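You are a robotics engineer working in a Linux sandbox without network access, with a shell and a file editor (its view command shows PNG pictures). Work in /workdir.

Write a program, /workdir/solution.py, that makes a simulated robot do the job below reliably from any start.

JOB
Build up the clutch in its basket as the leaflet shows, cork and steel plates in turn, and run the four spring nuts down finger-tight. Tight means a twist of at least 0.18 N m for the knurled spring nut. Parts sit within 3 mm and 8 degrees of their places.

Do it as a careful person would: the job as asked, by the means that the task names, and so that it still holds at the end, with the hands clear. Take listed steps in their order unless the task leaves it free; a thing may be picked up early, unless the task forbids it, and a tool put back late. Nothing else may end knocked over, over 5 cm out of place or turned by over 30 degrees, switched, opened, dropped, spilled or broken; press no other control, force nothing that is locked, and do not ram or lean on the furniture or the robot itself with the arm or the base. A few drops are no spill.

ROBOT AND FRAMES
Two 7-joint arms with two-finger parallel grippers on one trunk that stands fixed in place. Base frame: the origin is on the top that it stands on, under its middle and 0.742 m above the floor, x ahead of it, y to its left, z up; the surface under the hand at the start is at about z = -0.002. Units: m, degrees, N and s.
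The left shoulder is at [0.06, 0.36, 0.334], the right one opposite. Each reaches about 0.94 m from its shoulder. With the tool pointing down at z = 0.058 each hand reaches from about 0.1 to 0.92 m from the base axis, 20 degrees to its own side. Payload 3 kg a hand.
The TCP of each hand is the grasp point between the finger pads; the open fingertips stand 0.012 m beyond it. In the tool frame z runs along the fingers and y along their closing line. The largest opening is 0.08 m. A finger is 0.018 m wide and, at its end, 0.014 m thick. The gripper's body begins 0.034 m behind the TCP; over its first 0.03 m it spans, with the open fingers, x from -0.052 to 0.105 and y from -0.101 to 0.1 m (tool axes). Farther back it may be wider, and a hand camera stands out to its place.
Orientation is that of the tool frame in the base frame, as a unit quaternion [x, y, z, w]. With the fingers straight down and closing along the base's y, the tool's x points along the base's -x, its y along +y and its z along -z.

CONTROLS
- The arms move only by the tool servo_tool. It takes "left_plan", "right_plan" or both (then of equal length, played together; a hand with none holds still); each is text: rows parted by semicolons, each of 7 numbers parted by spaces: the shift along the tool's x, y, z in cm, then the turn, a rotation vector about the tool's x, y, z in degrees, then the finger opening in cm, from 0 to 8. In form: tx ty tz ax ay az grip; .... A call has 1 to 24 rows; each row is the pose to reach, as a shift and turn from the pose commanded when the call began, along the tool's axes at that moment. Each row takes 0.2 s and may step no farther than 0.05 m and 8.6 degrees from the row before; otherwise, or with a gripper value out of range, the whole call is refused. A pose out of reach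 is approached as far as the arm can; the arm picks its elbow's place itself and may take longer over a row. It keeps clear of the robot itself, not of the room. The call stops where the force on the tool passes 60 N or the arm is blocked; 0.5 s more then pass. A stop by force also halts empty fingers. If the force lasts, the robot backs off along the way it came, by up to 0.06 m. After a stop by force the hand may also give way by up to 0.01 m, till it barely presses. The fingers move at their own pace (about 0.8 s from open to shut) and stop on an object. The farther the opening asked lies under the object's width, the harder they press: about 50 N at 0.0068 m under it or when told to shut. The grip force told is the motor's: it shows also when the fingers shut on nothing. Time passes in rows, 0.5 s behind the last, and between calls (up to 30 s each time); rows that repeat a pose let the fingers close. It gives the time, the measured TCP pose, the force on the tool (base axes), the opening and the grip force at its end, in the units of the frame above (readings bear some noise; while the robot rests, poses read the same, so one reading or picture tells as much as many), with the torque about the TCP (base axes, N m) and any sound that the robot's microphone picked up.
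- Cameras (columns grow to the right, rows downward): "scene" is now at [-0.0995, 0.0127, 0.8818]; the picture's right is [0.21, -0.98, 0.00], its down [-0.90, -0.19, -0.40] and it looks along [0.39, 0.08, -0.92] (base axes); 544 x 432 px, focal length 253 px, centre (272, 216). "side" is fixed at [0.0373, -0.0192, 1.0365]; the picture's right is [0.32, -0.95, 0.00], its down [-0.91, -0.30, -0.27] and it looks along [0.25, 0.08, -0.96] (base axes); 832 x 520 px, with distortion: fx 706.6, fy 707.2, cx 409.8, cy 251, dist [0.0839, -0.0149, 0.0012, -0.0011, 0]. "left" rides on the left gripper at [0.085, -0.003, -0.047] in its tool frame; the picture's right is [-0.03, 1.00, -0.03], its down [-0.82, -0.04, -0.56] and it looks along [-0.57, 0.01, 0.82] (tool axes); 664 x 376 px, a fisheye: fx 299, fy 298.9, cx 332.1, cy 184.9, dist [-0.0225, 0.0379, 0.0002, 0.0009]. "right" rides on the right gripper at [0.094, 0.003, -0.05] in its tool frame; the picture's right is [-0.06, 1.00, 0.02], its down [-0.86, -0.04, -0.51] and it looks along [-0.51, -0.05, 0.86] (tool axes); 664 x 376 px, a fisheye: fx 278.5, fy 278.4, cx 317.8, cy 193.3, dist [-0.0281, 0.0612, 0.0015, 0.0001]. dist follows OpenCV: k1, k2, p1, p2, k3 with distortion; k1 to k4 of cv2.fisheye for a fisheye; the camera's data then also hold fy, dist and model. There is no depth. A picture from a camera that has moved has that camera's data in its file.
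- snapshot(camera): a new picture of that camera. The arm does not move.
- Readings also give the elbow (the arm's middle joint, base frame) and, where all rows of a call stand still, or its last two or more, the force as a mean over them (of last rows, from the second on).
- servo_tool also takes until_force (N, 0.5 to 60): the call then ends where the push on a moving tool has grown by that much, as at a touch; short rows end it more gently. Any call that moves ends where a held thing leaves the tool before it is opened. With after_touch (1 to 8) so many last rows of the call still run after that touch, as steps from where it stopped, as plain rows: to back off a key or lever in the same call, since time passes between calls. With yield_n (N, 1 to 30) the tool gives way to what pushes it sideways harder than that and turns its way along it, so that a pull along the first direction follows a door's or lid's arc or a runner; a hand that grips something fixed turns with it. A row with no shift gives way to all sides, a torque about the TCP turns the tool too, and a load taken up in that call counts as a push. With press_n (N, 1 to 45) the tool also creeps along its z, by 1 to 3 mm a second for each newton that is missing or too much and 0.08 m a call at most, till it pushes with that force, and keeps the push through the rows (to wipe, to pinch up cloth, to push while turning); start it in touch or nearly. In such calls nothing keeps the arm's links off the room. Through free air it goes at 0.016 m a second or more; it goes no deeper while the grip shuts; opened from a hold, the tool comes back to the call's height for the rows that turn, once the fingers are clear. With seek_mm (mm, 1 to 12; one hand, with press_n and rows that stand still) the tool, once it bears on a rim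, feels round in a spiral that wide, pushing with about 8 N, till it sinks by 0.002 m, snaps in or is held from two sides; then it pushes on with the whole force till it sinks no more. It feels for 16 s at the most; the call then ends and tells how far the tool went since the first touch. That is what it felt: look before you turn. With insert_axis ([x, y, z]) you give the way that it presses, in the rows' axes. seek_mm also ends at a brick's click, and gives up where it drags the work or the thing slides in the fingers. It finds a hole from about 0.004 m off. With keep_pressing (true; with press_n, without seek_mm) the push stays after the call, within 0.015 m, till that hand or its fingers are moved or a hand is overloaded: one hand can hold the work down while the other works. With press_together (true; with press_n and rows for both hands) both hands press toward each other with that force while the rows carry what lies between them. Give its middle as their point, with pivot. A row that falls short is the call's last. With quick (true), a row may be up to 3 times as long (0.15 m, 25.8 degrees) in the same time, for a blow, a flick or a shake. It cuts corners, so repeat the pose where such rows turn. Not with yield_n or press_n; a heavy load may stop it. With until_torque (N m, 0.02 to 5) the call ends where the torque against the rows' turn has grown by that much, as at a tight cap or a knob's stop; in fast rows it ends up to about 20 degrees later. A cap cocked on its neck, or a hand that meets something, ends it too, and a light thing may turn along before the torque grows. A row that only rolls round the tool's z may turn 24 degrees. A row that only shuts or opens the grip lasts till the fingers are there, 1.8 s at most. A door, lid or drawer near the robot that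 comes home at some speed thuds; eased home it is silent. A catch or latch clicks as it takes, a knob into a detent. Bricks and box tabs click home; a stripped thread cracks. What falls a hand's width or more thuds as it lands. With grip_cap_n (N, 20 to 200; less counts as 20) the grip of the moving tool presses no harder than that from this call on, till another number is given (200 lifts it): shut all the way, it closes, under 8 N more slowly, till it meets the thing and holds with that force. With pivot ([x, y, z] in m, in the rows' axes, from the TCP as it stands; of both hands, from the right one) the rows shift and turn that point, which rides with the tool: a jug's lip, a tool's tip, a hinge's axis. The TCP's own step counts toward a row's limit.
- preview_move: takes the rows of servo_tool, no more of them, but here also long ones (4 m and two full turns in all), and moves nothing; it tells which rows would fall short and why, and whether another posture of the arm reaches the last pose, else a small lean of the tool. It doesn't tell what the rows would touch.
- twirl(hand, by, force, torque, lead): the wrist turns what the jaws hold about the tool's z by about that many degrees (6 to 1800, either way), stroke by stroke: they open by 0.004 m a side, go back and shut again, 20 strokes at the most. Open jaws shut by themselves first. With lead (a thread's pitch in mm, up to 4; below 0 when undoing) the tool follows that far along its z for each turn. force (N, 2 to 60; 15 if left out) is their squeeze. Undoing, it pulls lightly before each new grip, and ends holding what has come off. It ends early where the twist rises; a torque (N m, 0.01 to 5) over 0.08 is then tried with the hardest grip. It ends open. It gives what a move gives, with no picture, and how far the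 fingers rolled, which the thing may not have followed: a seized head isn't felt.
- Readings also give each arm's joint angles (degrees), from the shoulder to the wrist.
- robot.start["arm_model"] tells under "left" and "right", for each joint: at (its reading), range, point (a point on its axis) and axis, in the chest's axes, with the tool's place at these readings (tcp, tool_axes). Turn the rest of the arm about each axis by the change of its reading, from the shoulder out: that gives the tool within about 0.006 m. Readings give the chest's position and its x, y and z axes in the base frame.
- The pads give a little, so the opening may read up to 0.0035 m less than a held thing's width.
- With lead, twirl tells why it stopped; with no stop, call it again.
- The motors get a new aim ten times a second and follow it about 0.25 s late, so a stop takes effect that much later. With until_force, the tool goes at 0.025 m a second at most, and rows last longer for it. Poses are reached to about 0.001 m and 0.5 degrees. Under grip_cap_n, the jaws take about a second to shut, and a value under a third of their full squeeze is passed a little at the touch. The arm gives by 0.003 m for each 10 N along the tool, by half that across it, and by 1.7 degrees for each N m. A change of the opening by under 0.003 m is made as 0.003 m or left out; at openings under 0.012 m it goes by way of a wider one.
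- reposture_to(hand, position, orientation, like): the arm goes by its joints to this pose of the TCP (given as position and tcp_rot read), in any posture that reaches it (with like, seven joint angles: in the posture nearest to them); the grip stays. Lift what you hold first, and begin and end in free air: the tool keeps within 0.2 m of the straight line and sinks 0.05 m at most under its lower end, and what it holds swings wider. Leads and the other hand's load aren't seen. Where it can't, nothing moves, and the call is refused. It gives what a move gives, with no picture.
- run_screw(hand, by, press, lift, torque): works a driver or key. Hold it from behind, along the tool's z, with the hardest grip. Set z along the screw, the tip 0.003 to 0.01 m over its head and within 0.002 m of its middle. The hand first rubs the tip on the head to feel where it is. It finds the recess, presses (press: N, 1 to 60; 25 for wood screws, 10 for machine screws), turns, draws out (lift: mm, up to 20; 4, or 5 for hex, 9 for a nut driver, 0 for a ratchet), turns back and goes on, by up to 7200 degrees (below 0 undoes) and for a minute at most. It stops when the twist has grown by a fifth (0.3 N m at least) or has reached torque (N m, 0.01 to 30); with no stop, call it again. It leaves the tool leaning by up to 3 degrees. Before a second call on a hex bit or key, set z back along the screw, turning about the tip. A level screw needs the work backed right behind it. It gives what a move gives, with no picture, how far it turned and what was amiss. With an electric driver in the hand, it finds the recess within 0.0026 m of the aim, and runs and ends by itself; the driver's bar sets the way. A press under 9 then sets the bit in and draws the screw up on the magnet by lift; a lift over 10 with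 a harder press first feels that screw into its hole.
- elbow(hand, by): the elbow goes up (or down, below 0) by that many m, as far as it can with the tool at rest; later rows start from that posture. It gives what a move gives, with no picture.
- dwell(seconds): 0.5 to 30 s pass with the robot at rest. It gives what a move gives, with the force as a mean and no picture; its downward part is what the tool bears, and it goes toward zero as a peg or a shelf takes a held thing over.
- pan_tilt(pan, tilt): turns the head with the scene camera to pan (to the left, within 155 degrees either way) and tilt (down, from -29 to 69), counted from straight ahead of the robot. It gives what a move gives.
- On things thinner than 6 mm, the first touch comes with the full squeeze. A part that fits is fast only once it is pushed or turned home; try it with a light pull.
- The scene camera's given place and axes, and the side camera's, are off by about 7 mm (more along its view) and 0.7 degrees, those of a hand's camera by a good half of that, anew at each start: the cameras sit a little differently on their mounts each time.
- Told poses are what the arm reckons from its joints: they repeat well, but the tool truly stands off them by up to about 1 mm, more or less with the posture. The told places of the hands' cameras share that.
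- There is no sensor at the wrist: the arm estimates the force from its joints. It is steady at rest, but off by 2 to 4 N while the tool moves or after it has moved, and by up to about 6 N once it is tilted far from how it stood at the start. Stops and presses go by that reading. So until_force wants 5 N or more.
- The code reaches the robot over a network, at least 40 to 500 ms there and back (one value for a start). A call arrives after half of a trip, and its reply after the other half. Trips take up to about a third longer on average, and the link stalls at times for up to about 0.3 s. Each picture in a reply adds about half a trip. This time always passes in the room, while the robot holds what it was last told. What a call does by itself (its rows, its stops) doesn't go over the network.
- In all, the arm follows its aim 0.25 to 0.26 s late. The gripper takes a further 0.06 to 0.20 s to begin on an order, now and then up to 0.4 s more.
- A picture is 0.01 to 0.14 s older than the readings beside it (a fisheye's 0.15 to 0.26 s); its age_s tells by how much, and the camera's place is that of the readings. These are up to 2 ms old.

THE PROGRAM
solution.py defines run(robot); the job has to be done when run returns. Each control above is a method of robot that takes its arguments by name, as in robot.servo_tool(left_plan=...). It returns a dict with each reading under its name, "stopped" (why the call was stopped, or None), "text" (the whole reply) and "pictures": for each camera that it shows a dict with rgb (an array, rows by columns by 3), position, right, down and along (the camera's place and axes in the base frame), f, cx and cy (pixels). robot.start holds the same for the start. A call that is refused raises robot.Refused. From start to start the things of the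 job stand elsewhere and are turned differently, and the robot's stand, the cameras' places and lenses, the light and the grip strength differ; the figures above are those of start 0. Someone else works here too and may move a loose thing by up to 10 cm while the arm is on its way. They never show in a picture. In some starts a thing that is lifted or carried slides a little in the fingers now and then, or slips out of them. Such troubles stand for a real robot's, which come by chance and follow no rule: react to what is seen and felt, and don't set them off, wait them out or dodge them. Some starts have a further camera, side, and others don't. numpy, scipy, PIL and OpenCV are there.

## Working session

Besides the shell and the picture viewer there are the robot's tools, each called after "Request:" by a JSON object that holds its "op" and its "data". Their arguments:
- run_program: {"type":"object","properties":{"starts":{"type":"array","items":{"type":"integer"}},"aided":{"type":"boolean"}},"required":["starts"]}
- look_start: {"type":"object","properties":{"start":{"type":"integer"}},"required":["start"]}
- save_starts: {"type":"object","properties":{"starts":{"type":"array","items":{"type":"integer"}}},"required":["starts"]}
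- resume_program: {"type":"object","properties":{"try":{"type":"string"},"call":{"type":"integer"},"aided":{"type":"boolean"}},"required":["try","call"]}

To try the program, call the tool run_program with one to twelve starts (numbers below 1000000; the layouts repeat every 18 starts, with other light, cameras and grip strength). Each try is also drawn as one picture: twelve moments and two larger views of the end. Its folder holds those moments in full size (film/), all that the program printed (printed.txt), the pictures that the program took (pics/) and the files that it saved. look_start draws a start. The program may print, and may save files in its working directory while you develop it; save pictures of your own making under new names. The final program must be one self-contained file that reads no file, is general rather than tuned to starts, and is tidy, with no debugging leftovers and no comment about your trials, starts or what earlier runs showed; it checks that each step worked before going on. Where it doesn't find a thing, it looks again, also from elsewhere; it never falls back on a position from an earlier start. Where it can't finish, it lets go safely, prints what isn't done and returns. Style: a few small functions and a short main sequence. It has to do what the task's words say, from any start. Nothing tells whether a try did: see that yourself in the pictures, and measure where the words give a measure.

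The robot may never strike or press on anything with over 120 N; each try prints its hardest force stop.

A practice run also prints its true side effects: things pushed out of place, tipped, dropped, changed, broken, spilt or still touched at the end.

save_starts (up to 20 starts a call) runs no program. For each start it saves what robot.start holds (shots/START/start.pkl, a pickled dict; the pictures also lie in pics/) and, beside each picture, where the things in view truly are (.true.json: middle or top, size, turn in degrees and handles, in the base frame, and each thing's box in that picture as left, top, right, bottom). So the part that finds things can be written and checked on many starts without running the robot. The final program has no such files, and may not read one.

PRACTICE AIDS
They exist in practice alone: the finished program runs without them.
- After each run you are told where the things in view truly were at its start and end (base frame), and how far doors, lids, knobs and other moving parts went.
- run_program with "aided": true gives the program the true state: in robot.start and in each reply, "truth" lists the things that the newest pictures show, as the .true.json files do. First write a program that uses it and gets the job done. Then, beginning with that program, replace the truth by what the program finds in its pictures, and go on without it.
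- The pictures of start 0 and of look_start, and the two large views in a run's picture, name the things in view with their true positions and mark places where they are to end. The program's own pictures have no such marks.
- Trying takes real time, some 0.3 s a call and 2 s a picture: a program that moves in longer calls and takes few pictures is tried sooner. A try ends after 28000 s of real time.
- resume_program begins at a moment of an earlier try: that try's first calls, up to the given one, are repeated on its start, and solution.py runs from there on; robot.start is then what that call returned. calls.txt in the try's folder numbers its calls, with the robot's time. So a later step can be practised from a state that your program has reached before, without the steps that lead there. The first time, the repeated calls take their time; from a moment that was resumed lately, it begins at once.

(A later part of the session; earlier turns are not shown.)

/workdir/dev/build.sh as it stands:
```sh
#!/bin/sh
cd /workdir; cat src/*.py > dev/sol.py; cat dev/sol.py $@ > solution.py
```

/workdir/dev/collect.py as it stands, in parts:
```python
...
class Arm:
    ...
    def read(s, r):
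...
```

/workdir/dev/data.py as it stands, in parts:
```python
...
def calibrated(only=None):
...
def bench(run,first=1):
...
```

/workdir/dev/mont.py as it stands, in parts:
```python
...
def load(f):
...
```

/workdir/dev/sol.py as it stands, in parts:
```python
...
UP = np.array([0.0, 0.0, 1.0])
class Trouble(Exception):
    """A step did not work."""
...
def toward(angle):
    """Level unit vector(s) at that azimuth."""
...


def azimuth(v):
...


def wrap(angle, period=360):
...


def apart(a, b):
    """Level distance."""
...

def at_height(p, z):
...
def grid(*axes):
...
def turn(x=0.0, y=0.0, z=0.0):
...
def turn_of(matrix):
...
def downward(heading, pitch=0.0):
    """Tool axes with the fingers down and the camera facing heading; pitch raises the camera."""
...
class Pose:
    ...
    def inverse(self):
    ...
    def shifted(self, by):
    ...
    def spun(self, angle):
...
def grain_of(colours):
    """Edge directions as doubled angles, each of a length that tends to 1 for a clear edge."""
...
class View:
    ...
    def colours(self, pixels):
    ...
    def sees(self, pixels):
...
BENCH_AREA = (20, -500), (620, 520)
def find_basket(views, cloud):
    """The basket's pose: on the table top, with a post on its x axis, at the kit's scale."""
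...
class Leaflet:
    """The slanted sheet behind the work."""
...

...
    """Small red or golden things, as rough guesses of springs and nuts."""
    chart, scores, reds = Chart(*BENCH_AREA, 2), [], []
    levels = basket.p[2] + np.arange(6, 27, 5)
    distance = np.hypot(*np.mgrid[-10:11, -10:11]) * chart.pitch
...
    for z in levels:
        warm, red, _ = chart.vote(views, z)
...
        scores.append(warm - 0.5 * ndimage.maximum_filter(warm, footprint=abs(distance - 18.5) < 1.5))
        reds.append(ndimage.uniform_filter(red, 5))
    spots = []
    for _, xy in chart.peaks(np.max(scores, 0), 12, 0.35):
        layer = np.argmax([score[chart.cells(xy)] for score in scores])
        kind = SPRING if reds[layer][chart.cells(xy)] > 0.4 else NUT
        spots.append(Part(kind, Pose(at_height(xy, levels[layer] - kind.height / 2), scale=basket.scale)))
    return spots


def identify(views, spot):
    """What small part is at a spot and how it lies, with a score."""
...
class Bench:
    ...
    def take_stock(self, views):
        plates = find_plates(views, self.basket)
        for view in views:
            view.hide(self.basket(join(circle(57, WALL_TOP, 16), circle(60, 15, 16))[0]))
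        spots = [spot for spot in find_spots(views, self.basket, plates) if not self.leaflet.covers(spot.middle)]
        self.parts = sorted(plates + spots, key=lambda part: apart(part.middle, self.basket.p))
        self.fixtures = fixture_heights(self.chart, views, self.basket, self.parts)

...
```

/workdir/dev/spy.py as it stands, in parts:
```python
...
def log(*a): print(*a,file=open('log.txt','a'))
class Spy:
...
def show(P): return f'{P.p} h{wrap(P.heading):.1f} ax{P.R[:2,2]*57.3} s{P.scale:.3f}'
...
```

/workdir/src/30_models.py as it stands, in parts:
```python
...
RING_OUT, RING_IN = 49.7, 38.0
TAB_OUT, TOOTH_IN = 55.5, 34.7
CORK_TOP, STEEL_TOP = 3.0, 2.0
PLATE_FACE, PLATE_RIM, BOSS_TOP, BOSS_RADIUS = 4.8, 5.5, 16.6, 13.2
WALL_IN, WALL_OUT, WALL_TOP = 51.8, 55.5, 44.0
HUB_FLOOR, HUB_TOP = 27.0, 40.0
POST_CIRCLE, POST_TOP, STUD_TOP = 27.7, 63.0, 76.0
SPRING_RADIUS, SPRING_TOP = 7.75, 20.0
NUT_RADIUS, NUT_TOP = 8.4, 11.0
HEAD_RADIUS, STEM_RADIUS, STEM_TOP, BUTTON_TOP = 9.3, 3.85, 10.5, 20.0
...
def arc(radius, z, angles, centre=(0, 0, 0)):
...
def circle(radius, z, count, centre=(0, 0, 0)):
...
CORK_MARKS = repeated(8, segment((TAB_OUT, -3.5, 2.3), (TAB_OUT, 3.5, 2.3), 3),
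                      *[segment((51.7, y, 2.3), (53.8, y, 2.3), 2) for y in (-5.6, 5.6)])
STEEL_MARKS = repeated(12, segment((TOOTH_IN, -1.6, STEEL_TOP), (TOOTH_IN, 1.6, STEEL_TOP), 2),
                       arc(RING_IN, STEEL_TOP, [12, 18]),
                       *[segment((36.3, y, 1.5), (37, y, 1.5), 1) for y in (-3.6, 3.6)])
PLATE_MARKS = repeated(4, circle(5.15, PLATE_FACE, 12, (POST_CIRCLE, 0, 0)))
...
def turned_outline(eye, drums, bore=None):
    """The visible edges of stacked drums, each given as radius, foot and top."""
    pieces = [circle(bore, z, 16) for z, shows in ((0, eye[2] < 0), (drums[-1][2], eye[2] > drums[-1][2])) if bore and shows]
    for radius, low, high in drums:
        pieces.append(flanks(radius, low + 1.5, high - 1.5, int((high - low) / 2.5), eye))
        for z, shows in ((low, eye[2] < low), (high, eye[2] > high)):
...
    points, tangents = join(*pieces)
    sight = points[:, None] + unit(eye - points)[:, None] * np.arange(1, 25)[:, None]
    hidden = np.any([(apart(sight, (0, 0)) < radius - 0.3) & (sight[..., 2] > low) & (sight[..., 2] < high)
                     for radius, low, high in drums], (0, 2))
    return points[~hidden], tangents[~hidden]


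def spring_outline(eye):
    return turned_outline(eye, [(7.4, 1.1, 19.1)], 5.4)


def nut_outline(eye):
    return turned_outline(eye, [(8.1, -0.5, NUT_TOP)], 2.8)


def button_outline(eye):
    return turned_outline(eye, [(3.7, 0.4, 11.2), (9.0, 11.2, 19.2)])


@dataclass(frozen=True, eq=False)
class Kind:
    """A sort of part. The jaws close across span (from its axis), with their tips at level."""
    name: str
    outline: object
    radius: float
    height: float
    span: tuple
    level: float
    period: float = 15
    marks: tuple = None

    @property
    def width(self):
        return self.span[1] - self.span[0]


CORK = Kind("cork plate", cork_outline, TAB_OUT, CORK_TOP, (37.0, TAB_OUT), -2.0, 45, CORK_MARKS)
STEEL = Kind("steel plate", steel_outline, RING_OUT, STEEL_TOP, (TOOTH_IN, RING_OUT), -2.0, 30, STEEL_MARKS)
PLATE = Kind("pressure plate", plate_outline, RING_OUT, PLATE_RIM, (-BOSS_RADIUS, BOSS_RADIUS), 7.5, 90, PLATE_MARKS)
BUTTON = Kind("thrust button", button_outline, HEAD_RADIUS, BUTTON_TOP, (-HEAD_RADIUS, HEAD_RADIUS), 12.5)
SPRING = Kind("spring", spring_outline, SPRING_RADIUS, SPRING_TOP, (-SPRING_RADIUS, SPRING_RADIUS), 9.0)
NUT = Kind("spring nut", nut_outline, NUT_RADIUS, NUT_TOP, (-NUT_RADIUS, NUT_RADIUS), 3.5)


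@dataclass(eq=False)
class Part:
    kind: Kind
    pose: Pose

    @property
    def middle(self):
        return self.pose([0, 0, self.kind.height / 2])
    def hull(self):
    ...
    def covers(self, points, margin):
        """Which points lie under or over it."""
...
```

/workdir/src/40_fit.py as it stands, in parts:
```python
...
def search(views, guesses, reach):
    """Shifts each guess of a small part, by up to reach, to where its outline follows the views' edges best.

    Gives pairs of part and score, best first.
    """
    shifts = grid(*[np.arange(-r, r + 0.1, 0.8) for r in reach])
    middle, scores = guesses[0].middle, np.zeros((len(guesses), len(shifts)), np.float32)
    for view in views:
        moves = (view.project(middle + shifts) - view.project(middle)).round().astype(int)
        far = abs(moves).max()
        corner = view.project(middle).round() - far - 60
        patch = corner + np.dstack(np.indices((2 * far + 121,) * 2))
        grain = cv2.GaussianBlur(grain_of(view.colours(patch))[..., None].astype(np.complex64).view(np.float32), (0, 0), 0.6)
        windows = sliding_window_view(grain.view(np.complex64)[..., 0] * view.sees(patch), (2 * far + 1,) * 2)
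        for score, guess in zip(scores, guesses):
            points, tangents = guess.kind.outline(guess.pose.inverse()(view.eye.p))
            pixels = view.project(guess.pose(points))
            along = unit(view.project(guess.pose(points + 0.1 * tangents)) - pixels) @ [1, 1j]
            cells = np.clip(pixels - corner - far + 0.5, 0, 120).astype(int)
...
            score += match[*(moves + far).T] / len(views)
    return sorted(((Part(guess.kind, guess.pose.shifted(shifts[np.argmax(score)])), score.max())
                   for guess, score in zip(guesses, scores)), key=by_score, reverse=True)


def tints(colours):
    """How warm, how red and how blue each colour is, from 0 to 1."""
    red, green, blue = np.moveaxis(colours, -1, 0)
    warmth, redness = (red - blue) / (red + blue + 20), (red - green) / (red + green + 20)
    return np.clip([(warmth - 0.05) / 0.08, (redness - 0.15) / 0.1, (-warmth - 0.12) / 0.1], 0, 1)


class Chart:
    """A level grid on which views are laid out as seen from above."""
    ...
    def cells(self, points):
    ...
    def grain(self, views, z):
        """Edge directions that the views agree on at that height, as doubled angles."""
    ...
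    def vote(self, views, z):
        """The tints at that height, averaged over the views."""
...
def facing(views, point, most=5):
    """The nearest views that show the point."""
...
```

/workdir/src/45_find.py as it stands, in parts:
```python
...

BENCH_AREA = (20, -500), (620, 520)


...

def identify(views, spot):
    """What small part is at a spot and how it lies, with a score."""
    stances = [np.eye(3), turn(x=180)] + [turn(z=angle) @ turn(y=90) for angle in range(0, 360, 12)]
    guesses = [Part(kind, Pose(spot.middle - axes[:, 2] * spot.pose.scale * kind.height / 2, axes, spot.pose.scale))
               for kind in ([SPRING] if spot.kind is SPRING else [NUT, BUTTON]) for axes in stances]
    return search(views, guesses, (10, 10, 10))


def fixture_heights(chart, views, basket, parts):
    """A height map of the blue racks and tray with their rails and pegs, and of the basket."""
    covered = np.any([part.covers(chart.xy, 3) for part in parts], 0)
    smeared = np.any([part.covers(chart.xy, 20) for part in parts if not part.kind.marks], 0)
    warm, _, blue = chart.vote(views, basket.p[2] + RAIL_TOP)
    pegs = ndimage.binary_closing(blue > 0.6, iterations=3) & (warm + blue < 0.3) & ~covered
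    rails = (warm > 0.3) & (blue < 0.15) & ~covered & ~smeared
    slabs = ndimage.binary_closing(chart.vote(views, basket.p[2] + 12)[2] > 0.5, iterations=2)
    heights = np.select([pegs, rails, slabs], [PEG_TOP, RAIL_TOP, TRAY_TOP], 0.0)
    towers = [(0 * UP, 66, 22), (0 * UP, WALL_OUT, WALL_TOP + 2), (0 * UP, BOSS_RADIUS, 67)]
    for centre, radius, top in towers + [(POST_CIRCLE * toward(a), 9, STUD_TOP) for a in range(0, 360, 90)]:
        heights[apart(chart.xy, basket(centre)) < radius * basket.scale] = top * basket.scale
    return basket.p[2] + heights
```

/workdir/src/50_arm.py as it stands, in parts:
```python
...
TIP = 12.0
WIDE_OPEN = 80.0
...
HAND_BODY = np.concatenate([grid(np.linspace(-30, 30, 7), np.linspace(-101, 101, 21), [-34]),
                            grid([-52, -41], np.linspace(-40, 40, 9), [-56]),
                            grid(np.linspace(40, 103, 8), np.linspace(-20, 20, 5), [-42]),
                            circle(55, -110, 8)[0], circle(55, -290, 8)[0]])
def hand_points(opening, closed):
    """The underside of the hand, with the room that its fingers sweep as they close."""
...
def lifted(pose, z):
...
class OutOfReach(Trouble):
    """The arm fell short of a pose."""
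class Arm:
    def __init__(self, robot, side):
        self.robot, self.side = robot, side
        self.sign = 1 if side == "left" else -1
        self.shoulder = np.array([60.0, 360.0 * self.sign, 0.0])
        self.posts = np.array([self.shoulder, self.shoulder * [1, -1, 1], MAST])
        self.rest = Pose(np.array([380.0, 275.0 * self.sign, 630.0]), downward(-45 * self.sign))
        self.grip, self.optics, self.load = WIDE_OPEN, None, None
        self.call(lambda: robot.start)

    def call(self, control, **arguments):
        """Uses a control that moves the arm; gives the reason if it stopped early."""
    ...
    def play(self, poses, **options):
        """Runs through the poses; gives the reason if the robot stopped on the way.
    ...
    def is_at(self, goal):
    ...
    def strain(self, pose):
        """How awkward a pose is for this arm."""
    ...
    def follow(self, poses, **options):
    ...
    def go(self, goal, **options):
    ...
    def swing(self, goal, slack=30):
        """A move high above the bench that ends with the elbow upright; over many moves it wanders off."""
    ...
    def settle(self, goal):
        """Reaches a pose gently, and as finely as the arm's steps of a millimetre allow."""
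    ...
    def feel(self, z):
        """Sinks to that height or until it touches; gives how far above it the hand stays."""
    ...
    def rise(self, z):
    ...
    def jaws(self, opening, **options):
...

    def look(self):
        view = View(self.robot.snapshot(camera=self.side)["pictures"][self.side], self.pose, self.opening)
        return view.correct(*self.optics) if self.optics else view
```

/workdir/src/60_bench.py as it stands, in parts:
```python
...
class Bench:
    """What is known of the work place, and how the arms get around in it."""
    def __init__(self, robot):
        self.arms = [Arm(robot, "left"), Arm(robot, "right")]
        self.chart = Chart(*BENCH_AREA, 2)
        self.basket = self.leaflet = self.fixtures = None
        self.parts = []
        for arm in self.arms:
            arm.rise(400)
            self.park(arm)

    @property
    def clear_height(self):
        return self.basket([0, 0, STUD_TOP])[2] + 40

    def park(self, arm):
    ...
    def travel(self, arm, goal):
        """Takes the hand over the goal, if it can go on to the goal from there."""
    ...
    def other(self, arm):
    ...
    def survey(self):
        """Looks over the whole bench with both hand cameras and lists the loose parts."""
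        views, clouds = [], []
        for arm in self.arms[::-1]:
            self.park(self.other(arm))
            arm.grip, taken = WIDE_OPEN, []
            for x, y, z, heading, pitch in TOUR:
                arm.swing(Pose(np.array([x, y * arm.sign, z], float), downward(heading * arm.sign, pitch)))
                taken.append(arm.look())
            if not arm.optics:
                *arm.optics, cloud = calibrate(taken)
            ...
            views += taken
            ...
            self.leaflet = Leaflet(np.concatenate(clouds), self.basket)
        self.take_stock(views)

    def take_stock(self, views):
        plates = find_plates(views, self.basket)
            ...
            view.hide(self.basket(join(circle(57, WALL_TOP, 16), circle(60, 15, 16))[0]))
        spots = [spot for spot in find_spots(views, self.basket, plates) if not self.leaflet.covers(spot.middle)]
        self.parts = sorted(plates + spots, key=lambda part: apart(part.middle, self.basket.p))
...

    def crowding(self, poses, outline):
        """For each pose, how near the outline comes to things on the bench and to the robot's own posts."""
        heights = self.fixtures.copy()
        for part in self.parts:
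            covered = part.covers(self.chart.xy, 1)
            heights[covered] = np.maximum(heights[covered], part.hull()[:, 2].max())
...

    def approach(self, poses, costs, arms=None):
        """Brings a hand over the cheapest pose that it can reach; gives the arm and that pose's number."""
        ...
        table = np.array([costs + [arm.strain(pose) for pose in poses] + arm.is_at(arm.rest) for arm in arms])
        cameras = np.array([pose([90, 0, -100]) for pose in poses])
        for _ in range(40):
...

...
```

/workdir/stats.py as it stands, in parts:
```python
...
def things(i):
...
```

```bash
cd /workdir && python - <<'E'
p='src/30_models.py'; s=open(p).read()
s=s.replace('''            pieces.append(circle(radius, z, 20) if shows else arc(radius, z, azimuth(eye) + np.linspace(-72, 72, 9)))''',
'''            near_side = azimuth(eye) + np.linspace(-72, 72, round(1.1 * radius))
            pieces.append(circle(radius, z, round(2.4 * radius)) if shows else arc(radius, z, near_side))''')
s=s.replace('[(8.8, 0.2, 0.4), (8.1, 2.0, NUT_TOP)], 2.8','[(8.1, -0.5, NUT_TOP)], 2.8')
s=s.replace('[(7.45, 1.1, 19.1)], 5.4','[(7.4, 1.1, 19.1)], 5.4')
s=s.replace('circle(bore, z, 18)','circle(bore, z, 16)')
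open(p,'w').write(s)
p='src/40_fit.py'; s=open(p).read()
s=s.replace('''            match = -np.tensordot(along ** -2, windows[*cells.T], 1).real / len(points)
            score += match[*(moves + far).T] / len(views)''','''            match = -np.tensordot(along ** -2, windows[*cells.T], 1).real - 0.2 * view.sees(pixels).sum()
            score += match[*(moves + far).T] / len(views)''')
open(p,'w').write(s)
p='src/45_find.py'; s=open(p).read()
s=s.replace('def find_spots(views, basket):','def find_spots(views, basket, plates):')
s=s.replace('''    for z in levels:
        warm, red, _ = chart.vote(views, z)
        warm = ndimage.convolve(warm - ndimage.grey_opening(warm, size=(19, 1)), (distance < 7) / (distance < 7).sum())
''','''    covered = np.any([apart(chart.xy, plate.middle) < plate.kind.radius * basket.scale + 4 for plate in plates], 0)
    for z in levels:
        warm, red, _ = chart.vote(views, z)
        warm = ndimage.white_tophat(np.maximum(warm, covered), size=(19, 1))
        warm = ndimage.convolve(warm, (distance < 7) / (distance < 7).sum())
''')
open(p,'w').write(s)
p='src/60_bench.py'; s=open(p).read()
s=s.replace('''find_spots(views, self.basket) if not self.leaflet.covers(spot.middle)
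                 and all(apart(spot.middle, plate.middle) > 55 for plate in plates)]''','''find_spots(views, self.basket, plates) if not self.leaflet.covers(spot.middle)]''')
open(p,'w').write(s)
E
cd dev && sh build.sh && python t9.py | sort -k3,3 -k5,5n | awk '{c[$3]++; if (c[$3]<=4 || /XXX/) print}'; cat > t11.py <<'E'
from data import *
from sol import *
def tag(p): return p.kind.name.split()[-1][:3]+str(int(round(p.pose.tilt)) if p.kind is BUTTON else int(round(p.pose.tilt))%180)
for n,VV,cloud in calibrated():
    views=VV['left']+VV['right']
    b=object.__new__(Bench); b.chart=Chart(*BENCH_AREA,2); b.basket=find_basket(views,cloud); b.leaflet=Leaflet(cloud,b.basket); b.take_stock(views)
    TT=[t for t in things(n) if t['size'][0]<.022 and t['name'].split()[-1] in ('nut','spring','button')]; out=[]
    for p in b.parts:
        if p.kind.marks: continue
        T=[t for t in TT if apart(np.array(t['centre'])*1000,p.middle)<14]
        q,sc=identify(facing(views,p.middle),p)[0]
        tt=T[0]['name'].split()[-1][:3]+str(T[0]['tilt']) if T else 'none%s'%p.middle[:2].astype(int)
        for t in T: TT.remove(t)
        out.append('%s:%.0f'%(tt if tt==tag(q) else tt+'>'+tag(q),sc))
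    print(n,*out,'MISSED' if TT else '',[t['centre'] for t in TT] or '')
E
python t11.py
```

```text
0.08550906181335449
019 17 but0 but0 10.64 but180 7.63 sup 0.66 k0.996 [ 0.1 -0.2 -0.2] 
019 7 but0 but0 12.15 but180 7.04 sup 0.74 k1.009 [ 0.   0.4 -0.7] 
019 10 but0 but0 15.59 but180 11.19 sup 0.79 k1.004 [ 0.2 -0.4 -0.5] 
017 0 but0 but0 15.97 but180 11.81 sup 0.74 k1.000 [ 0.2  0.8 -0.5] 
017 1 but180 but180 17.10 but0 12.15 sup 0.62 k0.996 [ 0. -0. -0.] 
019 37 but90 but90 3.40 nut90 0.52 sup 0.53 k1.003 [-0.2 -0.7 -0.2] 
019 17 none nut90 -3.64 but0 -3.77 sup 0.23 k1.018  XXX
019 17 none but90 -1.11 nut90 -1.27 sup 0.24 k0.978  XXX
019 7 none nut90 0.82 but90 -0.83 sup 0.29 k0.967  XXX
019 10 none nut90 1.14 but90 -3.01 sup 0.35 k1.004  XXX
019 10 none nut90 2.01 but90 -0.26 sup 0.38 k1.009  XXX
019 10 none nut90 3.14 but90 -0.25 sup 0.45 k0.982  XXX
019 7 none nut90 3.70 but0 -0.70 sup 0.38 k0.965  XXX
017 4 nut0 nut0 16.07 but0 4.72 sup 0.74 k1.006 [-0.3 -0.2 -0.1] 
017 1 nut0 nut0 16.36 but180 4.46 sup 0.78 k1.000 [-0.7  0.3 -0.2] 
019 37 nut0 nut0 16.79 but180 4.45 sup 0.67 k1.006 [ 1.1 -1.1 -0.3] 
019 4 nut0 nut0 17.85 but0 4.52 sup 0.72 k1.007 [-0.2 -0.1  0.3] 
019 17 spr0 spr0 12.19 spr90 0.40 sup 0.55 k0.998 [ 0.5 -0.2 -0.5] 
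019 17 spr0 spr0 16.94 spr90 2.81 sup 0.72 k0.991 [-0.2 -0.5 -0.1] 
019 17 spr0 spr0 19.91 spr90 2.79 sup 0.74 k0.989 [-0.4  0.4  0.4] 
017 0 spr0 spr0 20.16 spr90 3.14 sup 0.67 k0.995 [0.5 0.3 0.7] 
019 17 spr90 spr90 12.13 spr0 -1.74 sup 0.60 k0.985 [0.  0.2 0.4] 
017 4 spr90 spr90 14.46 spr0 6.97 sup 0.64 k0.985 [ 0.7 -0.1  0.9] 
019 4 spr90 spr90 21.49 spr0 3.43 sup 0.61 k0.992 [0.4 0.3 1.2] 
0 spr0:31 spr0:19 nut0:22 but0:17 spr0:31 nut0:31 nut0:21 none[444 266]>nut90:4 nut0:19 none[ 186 -270]>nut90:2 none[ 428 -270]>nut90:2 spr0:26  
2 nut0:23 nut0:24 spr0:31 spr0:30 nut0:23 spr0:32 but0:15 spr0:24 none[ 180 -310]>nut90:4 nut0:15  
4 spr0:28 spr0:30 but0:18 nut0:27 nut0:25 nut0:19 nut0:19 spr90:15 none[500 178]>nut90:-1 none[444 234]>nut90:3 none[ 182 -326]>but0:5 spr0:24  
19 spr0:21 nut0:25 nut0:23 nut0:24 spr0:32 spr0:27 none[ 156 -118]>spr0:30 but180:19 none[446 216]>nut90:1 none[ 216 -332]>but90:6 nut0:13  
21 nut0:19 nut0:28 spr0:27 but0:16 spr0:30 spr0:24 nut0:21 spr0:20 nut0:9 none[ 334 -500]>but0:-0  
23 nut0:26 nut0:20 nut0:19 spr0:30 nut0:22 but0:16 spr0:25 none[472 136]>nut90:8 none[ 314 -274]>nut90:-2 none[ 314 -276]>nut90:-2 spr0:21 none[ 260 -368]>but90:4 none[ 500 -344]>but90:2 spr0:14  
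24 nut0:27 spr0:26 spr0:33 nut0:24 spr0:28 nut0:21 but0:15 nut0:25 spr0:30 none[494 144]>nut90:5 none[494 194]>but90:-0  
26 nut0:21 spr0:27 spr0:28 nut0:20 nut0:21 but0:16 nut0:19 spr0:25 none[ 426 -336]>but90:2 spr0:26 none[ 250 -500]>nut0:-1  
28 nut0:22 nut0:18 spr0:33 spr0:32 spr0:28 nut0:23 nut0:17 but0:18 none[ 502 -248]>but90:3 spr0:29 none[ 572 -466]>but90:7  
29 spr0:31 nut0:16 spr0:30 spr0:28 spr0:30 nut0:25 nut0:17 nut0:14 none[450 276]>nut90:3 none[ 222 -270]>but0:5 but0:12 none[ 476 -258]>nut90:-2 none[ 330 -488]>but0:3 none[ 520 -500]>nut90:8  
30 none[282 108]>nut0:18 spr0:30 spr90:18 spr0:36 nut0:21 but0:19 nut0:24 spr0:31 none[240 382]>but90:1 nut0:15 none[ 320 -500]>but0:-1  
32 nut0:20 nut0:18 but0:17 spr0:28 spr0:30 spr0:33 nut0:10 none[ 484 -228]>spr90:1 spr0:32 nut0:20 none[ 302 -478]>but0:3 none[ 514 -464]>but90:6  
33 spr0:26 spr90:16 nut0:25 nut0:18 nut0:25 but0:16 spr0:30 none[472 270]>nut90:-1 spr0:24 none[ 444 -264]>nut90:1 nut0:22 none[ 294 -500]>but0:-3  
35 spr0:31 spr0:18 nut0:25 but0:15 nut0:24 spr0:28 spr90:13 none[300 306]>but90:1 none[ 198 -290]>nut90:3 none[ 446 -306]>nut90:1 nut0:20 nut0:12 none[ 324 -500]>but0:-0  
37 spr0:18 nut0:23 nut0:22 nut0:22 spr0:33 spr0:23 none[ 154 -118]>spr0:18 but90>nut90:5 none[450 168]>nut90:7 none[448 216]>nut90:3 none[ 216 -326]>but90:7 nut0:5  
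```

```bash
cd /workdir && sed -i 's/(3.7, 0.4, 11.2), (9.0, 11.2, 19.2)/(3.7, 0.4, 11.0), (9.0, 11.0, 19.3)/' src/30_models.py && python - <<'E'
p='src/40_fit.py'; s=open(p).read()
s=s.replace('''        grain = cv2.GaussianBlur(grain_of(view.colours(patch))[..., None].astype(np.complex64).view(np.float32), (0, 0), 0.6)
        windows = sliding_window_view(grain.view(np.complex64)[..., 0] * view.sees(patch), (2 * far + 1,) * 2)
''','''        grain = ndimage.gaussian_filter(grain_of(110 * np.log(view.colours(patch) + 25)), 0.6)
        windows = sliding_window_view(grain * view.sees(patch), (2 * far + 1,) * 2)
''')
open(p,'w').write(s)
E
cd dev && sh build.sh && python t9.py | sort -k3,3 -k5,5n | awk '{c[$3]++; if (c[$3]<=3 || /XXX/) print}'; python t11.py | tr ' ' '\n' | grep ':' | awk -F: '{k=($1~/\]>/)?"junk":(($1~/>/)?$1:"real"); print k,$2}' | sort -k1,1 -k2,2n | awk '{a[$1]=a[$1]" "$2} END{for(k in a) print k, substr(a[k],1,150)}'
```

```text
0.11405444145202637
019 17 but0 but0 13.33 but180 10.35 sup 0.65 k0.993 [ 0.1 -0.2 -0.2] 
019 7 but0 but0 15.72 but180 10.92 sup 0.73 k1.007 [ 0.   0.4 -0.8] 
017 0 but0 but0 16.01 but180 12.48 sup 0.73 k0.997 [ 0.2  0.8 -0.5] 
017 1 but180 but180 21.82 nut0 17.26 sup 0.62 k0.995 [ 0.  -0.  -0.1] 
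019 37 but90 but90 8.60 nut90 2.81 sup 0.53 k1.002 [-0.2 -0.5 -0.2] 
019 17 none nut90 -3.13 but0 -3.81 sup 0.25 k0.997  XXX
019 17 none but90 -0.68 nut90 -0.72 sup 0.24 k0.978  XXX
019 10 none nut90 1.11 but0 -1.55 sup 0.45 k0.982  XXX
019 7 none nut90 1.56 but90 -1.20 sup 0.29 k0.967  XXX
019 10 none nut90 1.68 but0 -2.81 sup 0.35 k1.002  XXX
019 10 none nut90 2.51 but90 0.38 sup 0.39 k0.990  XXX
019 7 none nut90 5.40 but0 0.09 sup 0.38 k0.965  XXX
019 37 nut0 nut0 17.58 but180 5.16 sup 0.67 k1.006 [ 1.1 -1.1 -0.3] 
017 4 nut0 nut0 18.43 but0 6.05 sup 0.74 k1.006 [-0.3 -0.2 -0.1] 
019 7 nut0 nut0 18.81 but0 4.97 sup 0.77 k0.999 [ 0.1 -0.5  0.3] 
019 17 spr0 spr0 18.03 spr90 2.39 sup 0.55 k0.998 [ 0.5 -0.2 -0.5] 
019 17 spr0 spr0 24.07 spr90 6.36 sup 0.72 k0.991 [-0.2 -0.5 -0.1] 
019 7 spr0 spr0 24.56 spr90 9.00 sup 0.75 k0.996 [ 0.6 -0.  -0. ] 
017 4 spr90 spr90 15.89 spr0 7.53 sup 0.63 k0.977 [ 0.7 -0.2  0.9] 
019 17 spr90 spr90 17.53 spr0 0.92 sup 0.61 k0.984 [0.  0.2 0.4] 
019 4 spr90 spr90 25.35 spr0 3.93 sup 0.61 k0.992 [0.4 0.3 1.2] 
real  5 10 10 12 14 14 14 14 14 14 15 15 15 15 15 16 16 16 17 17 17 17 17 17 17 17 17 17 17 18 18 18 18 18 18 18 18 18 18 18 18 18 19 19 19 20 20 20 20 20 
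junk  -3 -3 -2 -2 -2 -1 -1 -0 0 0 0 1 1 1 1 2 2 2 2 2 2 3 3 3 3 3 3 3 3 3 4 4 4 4 4 5 5 6 6 7 8 18 19 31
but90>nut90  6
```

```bash
cd /workdir
python - <<'E'
p='src/30_models.py'; s=open(p).read()
a=s.index('@dataclass(frozen=True, eq=False)'); b=s.index('    @property\n    def middle')
s=s[:a]+'''@dataclass(frozen=True, eq=False)
class Kind:
    """A sort of part. The jaws close across span (from its axis), with their tips at level.

    Over the basket it may be let go once its underside is lower than caught.
    """
    name: str
    outline: object
    radius: float
    height: float
    span: tuple
    level: float
    caught: float
    period: float = 15
    marks: tuple = None


CORK = Kind("cork plate", cork_outline, TAB_OUT, CORK_TOP, (37.0, TAB_OUT), -2.0, 48, 45, CORK_MARKS)
STEEL = Kind("steel plate", steel_outline, RING_OUT, STEEL_TOP, (TOOTH_IN, RING_OUT), -2.0, 48, 30, STEEL_MARKS)
PLATE = Kind("pressure plate", plate_outline, RING_OUT, PLATE_RIM, (-BOSS_RADIUS, BOSS_RADIUS), 7.5, 42, 90, PLATE_MARKS)
BUTTON = Kind("thrust button", button_outline, HEAD_RADIUS, BUTTON_TOP, (-HEAD_RADIUS, HEAD_RADIUS), 12.5, 50)
SPRING = Kind("spring", spring_outline, SPRING_RADIUS, SPRING_TOP, (-SPRING_RADIUS, SPRING_RADIUS), 10.0, 58)
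NUT = Kind("spring nut", nut_outline, NUT_RADIUS, NUT_TOP, (-NUT_RADIUS, NUT_RADIUS), 4.5, 72.5)


@dataclass(eq=False)
class Part:
    kind: Kind
    pose: Pose
    score: float = 20.0

'''+s[b:]
open(p,'w').write(s)

p='src/40_fit.py'; s=open(p).read()
s=s.replace('''    """Shifts each guess of a small part, by up to reach, to where its outline follows the views' edges best.

    Gives pairs of part and score, best first.
    """''','''    """The guess of a small part whose outline follows the views' edges best, shifted by up to reach."""''')
a=s.index('    return sorted(((Part'); b=s.index('def tints')
s=s[:a]+'''    best, shift = np.unravel_index(np.argmax(scores), scores.shape)
    return Part(guesses[best].kind, guesses[best].pose.shifted(shifts[shift]), scores.max())


'''+s[b:]
open(p,'w').write(s)

p='src/45_find.py'; s=open(p).read()
a=s.index('def identify'); b=s.index('def fixture_heights')
s=s[:a]+'''def identify(views, spot):
    """What small part is at a spot and how it lies."""
    lying = [turn(z=angle) @ turn(y=90) for angle in range(0, 360, 12)]
    guesses = [Part(kind, Pose(spot.middle - axes[:, 2] * spot.pose.scale * kind.height / 2, axes, spot.pose.scale))
               for kind in ([SPRING] if spot.kind is SPRING else [NUT, BUTTON])
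               for axes in [np.eye(3), *lying] + [turn(x=180)] * (kind is BUTTON)]
    part = search(views, guesses, (10, 10, 10))
    return replace(part, pose=fit(views, part.kind.outline, part.pose, (2, 2, 2), reaches=(3, 2, 2))[0])


'''+s[b:]
s=s.replace('BENCH_AREA = (20, -500), (620, 520)','BENCH_AREA = (20, -500), (620, 520)\nFAINT, SURE = 6.0, 10.0')
open(p,'w').write(s)

p='src/50_arm.py'; s=open(p).read()
s=s.replace('self.grip, self.optics, self.load = WIDE_OPEN, None, None','self.grip = WIDE_OPEN\n        self.optics = self.basket = self.load = self.taken_at = None')
s=s.replace('''    def look(self):''','''    def grasp(self, part, width):
        """Shuts the jaws on a part and checks that they hold it."""
        self.jaws(0, grip_cap_n=30 if part.kind is SPRING else 200)
        if not -4 < self.opening - width < 2.5:
            self.jaws(width + 8)
            raise Trouble(f"the jaws missed the {part.kind.name}")
        self.load, self.taken_at = Part(part.kind, self.pose.inverse() @ part.pose), self.pose

    def release(self):
        self.load = None
        self.jaws(self.opening + 8)

    @property
    def carried(self):
        """The load in the base frame."""
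        return Part(self.load.kind, self.pose @ self.load.pose)

    def look(self):''')
open(p,'w').write(s)

p='src/60_bench.py'; s=open(p).read()
a=s.index('        spots = [spot for'); b=s.index('    def crowding')
s=s[:a]+'''        self.parts = plates + [identify(facing(views, spot.middle), spot)
                               for spot in find_spots(views, self.basket, plates) if not self.leaflet.covers(spot.middle)]
        self.fixtures = fixture_heights(self.chart, views, self.basket, self.obstacles())

    def obstacles(self):
        return [part for part in self.parts if part.score > FAINT]

'''+s[b:]
s=s.replace('''        for part in self.parts:
            covered''','''        for part in self.obstacles():
            covered''')
a=s.index('    def approach'); b=s.index('        cameras = ')
s=s[:a]+'''    def best_arm(self, poses, costs):
        return min(self.arms, key=lambda arm: min(costs + [arm.strain(pose) for pose in poses]) + arm.is_at(arm.rest))

    def approach(self, arm, poses, costs):
        """Brings the hand over the cheapest pose that it can reach; gives that pose's number."""
        costs = costs + [arm.strain(pose) for pose in poses]
        cameras = np.array([pose([90, 0, -100]) for pose in poses])
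        for _ in range(30):
            number = np.argmin(costs)
            try:
                self.travel(arm, poses[number])
                return number
            except OutOfReach:
                costs += 40 * np.exp(-apart(cameras, cameras[number]) / 15)
        raise OutOfReach(f"the {arm.side} hand cannot get there")

    def look_at(self, arm, point, count=3):
        """Views of a point from close by and from different sides."""
        z = max(self.clear_height, point[2] + 70)
        choices = grid(range(0, 360, 20), (10, 70), (-60, 0, 60))
        poses = [Pose(at_height(point - turn(z=heading) @ (ahead, aside, 0), z), downward(heading)) for heading, ahead, aside in choices]
        bearings = np.array([azimuth(pose([90, 0, 0]) - point) for pose in poses])
        costs, views = self.crowding(poses, HAND_BODY) + abs(choices[:, 1:]).sum(1) / 30, []
        arm.grip = WIDE_OPEN
        for _ in range(count):
            away = abs(wrap(bearings - bearings[self.approach(arm, poses, costs)]))
            views.append(arm.look())
            costs = costs + np.maximum(75 - away, 0) ** 2 / 150 + away / 100
        return views


'''
s=s.replace('''        self.take_stock(views)

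''','''            for arm in self.arms:
                close = self.take_stock(views) or self.look_at(arm, self.basket(WALL_TOP * UP), 4)
                arm.basket = fit(close, basket_outline, self.basket)[0]
        else:
            self.take_stock(views)

''',1)
open(p,'w').write(s)
E
cat > src/70_handle.py <<'E'
# ---------------------------------------------------------------- picking up

MEETING_PLACE = np.array([380.0, 0.0, 400.0])
SHARED_AT = {BUTTON: 9.8, SPRING: 10.0, NUT: 5.0}
LEANS = 0, -15, 15, -25, 30, 42


def grips(part):
    """Tool poses that take a part, a cost for each, and the width between the jaws.

    What is not upright is taken by its lower end if possible, so that the other hand can take it over.
    """
    kind, pose = part.kind, part.pose
    width, choices = np.ptp(kind.span), []
    if kind is BUTTON and pose.tilt > 45:
        width = 2 * STEM_RADIUS
    if kind.marks:
        for angle, side in itertools.product(np.arange(0, 360, kind.period) + 45 * (kind is PLATE), (-90, 90)):
            tips = pose(np.mean(kind.span) * toward(angle) + kind.level * UP)
            choices.append((Pose(tips + TIP * pose.R[:, 2], pose.R @ downward(angle + side)), 0))
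    elif abs(pose.tilt - 90) < 45:
        for end, facing_top, centred in itertools.product((1, -1) if kind is SPRING else (1,), (1, -1), (0, 1)):
            along = end * (SHARED_AT[kind] - 10 - kind.height / 2) * (kind is BUTTON or not centred)
            place = part.middle + along * pose.R[:, 2] + (TIP - 5) * UP
            choices.append((Pose(place, downward(azimuth(end * facing_top * pose.R[:, 2]))), 12 * (centred or facing_top < 0)))
    else:
        tips = pose((kind.level if pose.tilt < 45 else SHARED_AT[kind] - 1) * UP)
        for heading, lean in itertools.product(range(0, 360, 10), LEANS):
            choices.append((Pose(tips + (TIP + abs(lean) / 20) * UP, downward(heading, lean)), 5 * bool(lean) + abs(lean) / 5))
    poses, costs = zip(*choices)
    return poses, np.array(costs, float), width * pose.scale


def priced_grips(bench, part):
    poses, costs, width = grips(part)
    return poses, costs + bench.crowding(poses, hand_points(width + 8, width + 2)), width


def inspect(bench, guess):
    """Looks closely at a listed part with the arm that is to take it; gives the arm, its views and the part."""
    arm = bench.best_arm(*priced_grips(bench, guess)[:2])
    views = bench.look_at(arm, guess.middle, 2 if guess.kind.marks else 3)
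    if not guess.kind.marks:
        return arm, views, identify(views, guess)
    pose, support = fit(views, guess.kind.outline, guess.pose, lean=guess.pose.tilt)
    return arm, views, Part(guess.kind, pose, 15 * support)


def locate(bench, kind):
    """Finds a loose part of that kind; looks over the bench again if one has gone or none is left."""
    for _ in range(3):
        likely = [part for part in bench.parts if part.kind is kind or (part.score < SURE and not kind.marks)]
        for guess in sorted(likely, key=lambda part: (-min(part.score, SURE), apart(part.middle, bench.basket.p))):
            bench.parts.remove(guess)
            arm, views, part = inspect(bench, guess)
            if part.score > FAINT and part.kind is kind:
                return arm, views, part
            if part.score > FAINT:
                bench.parts.append(part)
            elif guess.score > SURE:
                break
        bench.survey()
    raise Trouble(f"no loose {kind.name} is in sight")


def pick(bench, kind):
    """Picks up a part of that kind; gives the arm that holds it."""
    arm, views, part = locate(bench, kind)
    poses, costs, width = priced_grips(bench, part)
    arm.grip = width + 8
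    goal = poses[bench.approach(arm, poses, costs)]
    arm.go(goal.shifted(30 * UP))
    if fit([arm.look()], kind.outline, part.pose, (1, 1, 0.2), spin=0, reaches=(3, 2))[1] < 0.35:
        raise Trouble(f"the {kind.name} has moved")
    arm.settle(goal.shifted(14 * UP))
    if arm.feel(goal.p[2]) > 3.5:
        raise Trouble(f"something is in the way beside the {kind.name}")
    arm.grasp(part, width)
    arm.follow([arm.aim.shifted(z * UP) for z in (1, 3, 6, 10, 16, 25)])
    arm.rise(bench.clear_height)
    return arm


def put_down(bench, arm):
    """Puts a plate back where it lay, and a small part on a free patch of the bench."""
    poses, outline = [arm.taken_at], hand_points(arm.opening + 8, arm.opening)
    if not arm.load.kind.marks:
        level = Pose(np.zeros(3), arm.taken_at.R)
        part = Part(arm.load.kind, level @ arm.load.pose)
        foot = at_height(part.middle, part.hull()[:, 2].min())
        patch = np.concatenate([circle(radius, 3, 24, foot)[0] for radius in range(0, 30, 7)])
        outline = np.concatenate([outline, level.inverse()(patch)])
        poses = [Pose(at_height(choice, bench.basket.p[2] - foot[2]), turn(z=choice[2]) @ level.R)
                 for choice in grid(range(170, 480, 15), range(-200, 201, 15), range(0, 360, 90))]
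    goal = poses[bench.approach(arm, poses, bench.crowding(poses, outline))]
    arm.settle(goal.shifted(14 * UP))
    arm.feel(goal.p[2] - 2)
    bench.parts.append(arm.carried)
    arm.release()
    arm.rise(bench.clear_height)


def hand_over(bench, giver):
    """Passes a part held by its lower end to the other hand, which then holds it upright."""
    taker, kind = bench.other(giver), giver.load.kind
    pitch = giver.load.pose.tilt / 2 - 90
    offer, accept = (Pose(MEETING_PLACE, downward(-90 * arm.sign, pitch)) for arm in (giver, taker))
    waiting = {arm: pose.shifted([0, 90 * arm.sign, 0]) for arm, pose in ((giver, offer), (taker, accept))}
    width = np.ptp(kind.span) * giver.load.pose.scale
    taker.grip = width + 12
    giver.swing(replace(giver.aim, p=waiting[giver].p))
    for arm in (giver, taker):
        arm.go(waiting[arm])
    giver.go(offer)
    part = giver.carried
    accept = replace(accept, p=part.pose(max(SHARED_AT[kind] + 1, kind.level) * UP) - TIP * accept.R[:, 2])
    taker.go(accept.shifted(-25 * accept.R[:, 2]))
    taker.settle(accept)
    taker.grasp(part, width)
    taker.taken_at = Pose(MEETING_PLACE, downward(0))
    giver.release()
    taker.go(accept.shifted(-25 * accept.R[:, 2]), until_force=12)
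    for arm in (giver, taker):
        arm.go(waiting[arm])
    for arm in (giver, taker):
        arm.go(Pose(waiting[arm].p + [0, 60 * arm.sign, 0], downward(-90 * arm.sign)))
    return taker


def fetch(bench, kind):
    """Gives an arm that holds a part of that kind upright."""
    for _ in range(3):
        arm = pick(bench, kind)
        if arm.carried.pose.tilt < 45:
            return arm
        held = arm.load.pose
        if held.tilt < 8 or (held.R[0, 2] < -0.9 and held(SHARED_AT[kind] * UP)[0] < -8):
            return hand_over(bench, arm)
        put_down(bench, arm)
    raise Trouble(f"the {kind.name} cannot be turned upright")


# ---------------------------------------------------------------- building up

def check_load(arm):
    """Measures how the load sits in the fingers."""
    kind = arm.load.kind
    freedom = dict(shift=(3, 3, 1), lean=3, spin=5) if kind.marks else dict(shift=(2, 2, 0.1), spin=0)
    pose, support = fit([arm.look()], kind.outline, arm.carried.pose, **freedom)
    if support < 0.35:
        raise Trouble(f"the {kind.name} has slid in the fingers")
    arm.load.pose = arm.pose.inverse() @ pose


def insert(bench, arm, seat):
    """Lowers the load onto its seat in the basket."""
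    kind, seat = arm.load.kind, arm.basket @ seat
    caught, hover = (arm.basket(z * UP)[2] for z in (kind.caught, STUD_TOP + 5))
    seats = [seat.spun(angle) for angle in np.arange(0, 360, kind.period)]
    poses = [lifted(spun, caught) @ arm.load.pose.inverse() for spun in seats]
    seat = seats[bench.approach(arm, poses, bench.crowding(poses, hand_points(arm.opening + 8, arm.opening + 8)))]
    for _ in range(3):
        check_load(arm)
        goal = seat @ arm.load.pose.inverse()
        arm.settle(goal.shifted((hover - seat.p[2]) * UP))
        arm.feel(goal.p[2] - 1)
        if arm.carried.pose.p[2] > caught:
            arm.play([arm.aim] * 3, press_n=8, seek_mm=3, insert_axis=(-arm.aim.R[2]).tolist())
        if arm.carried.pose.p[2] < caught:
            return
        arm.rise(bench.clear_height)
    raise Trouble(f"the {kind.name} does not go in")


def tighten(arm):
    arm.load = None
    for _ in range(6):
        stopped = arm.call(arm.robot.twirl, hand=arm.side, by=1800, lead=1.0, torque=0.3)
        arm.grip = arm.opening
        if stopped:
            break
    if "torque asked" not in str(stopped):
        raise Trouble("the nut does not come tight")


E
cat > dev/test7.py <<'E'
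def tr(robot,p,r=25):
    return [(t['name'].split()[-1],np.array(t['centre'])*1000,t['tilt'],t['yaw']) for t in robot.truth or [] if apart(np.array(t['centre'])*1000,p)<r]
_fit=fit
def fit(views,outline,pose,*a,**k):
    P,s=_fit(views,outline,pose,*a,**k)
    if len(views)<5: log('   fit',outline.__name__,len(views),P.p-pose.p,turn_of(P.R@pose.R.T),'%.2f'%s)
    return P,s
_check=check_load
def check_load(arm):
    try: _check(arm)
    finally:
        c=arm.carried; log('   HELD',c.kind.name,'pic',arm.robot.pics,show(arm.load.pose),[(n,(p-c.middle)@arm.pose.R,t) for n,p,t,y in tr(arm.robot,c.middle) if abs(p[2]-c.middle[2])<15])
        pickle.dump((c.kind.name,c.pose.p,c.pose.R,c.pose.scale),open('h%03d.pkl'%arm.robot.pics,'wb'))
def steps():
    z=HUB_FLOOR
    for k in (CORK,STEEL,CORK,STEEL,CORK,PLATE): yield k,Pose(z*UP,turn(z=15*(k is STEEL))); z+=k.height
    yield BUTTON,Pose(46*UP)
    for k,z in ((SPRING,44.5),(NUT,64)):
        for a in (0,180,90,270): yield k,Pose(POST_CIRCLE*toward(a)+z*UP)
def run(robot):
    robot=Spy(robot)
    try:
        b=Bench(robot); b.survey(); log('basket',show(b.basket),*[show(a.basket) for a in b.arms])
        pickle.dump(dict(B=(b.basket.p,b.basket.R,b.basket.scale),**{a.side:(a.basket.p,a.basket.R,a.basket.scale) for a in b.arms}),open('state.pkl','wb'))
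        for n,(kind,seat) in enumerate(steps()):
            for attempt in range(3):
                log('=====',n,kind.name,attempt)
                try:
                    arm=fetch(b,kind); insert(b,arm,seat); log('   IN',show(arm.basket.inverse()@arm.carried.pose))
                    tighten(arm) if kind is NUT else arm.release()
                    arm.rise(b.clear_height); b.look_at(arm,b.basket(WALL_TOP*UP),2)
                    log('   SEAT',n,'pic',robot.pics,[(m,b.basket.inverse()(p),t) for m,p,t,y in tr(robot,b.basket(seat.p),12)]); break
                except Trouble as e:
                    log('TROUBLE',e); print('TROUBLE',n,str(e)[:70])
                    for a in b.arms:
                        if a.load: put_down(b,a)
                        a.rise(b.clear_height)
                    b.survey()
            else: break
        for a in b.arms: b.park(a)
    except Exception: log(traceback.format_exc()); print('FAILED')
E
sh dev/build.sh dev/spy.py dev/test7.py && python -c "import solution"
```

```text
(no output)
```

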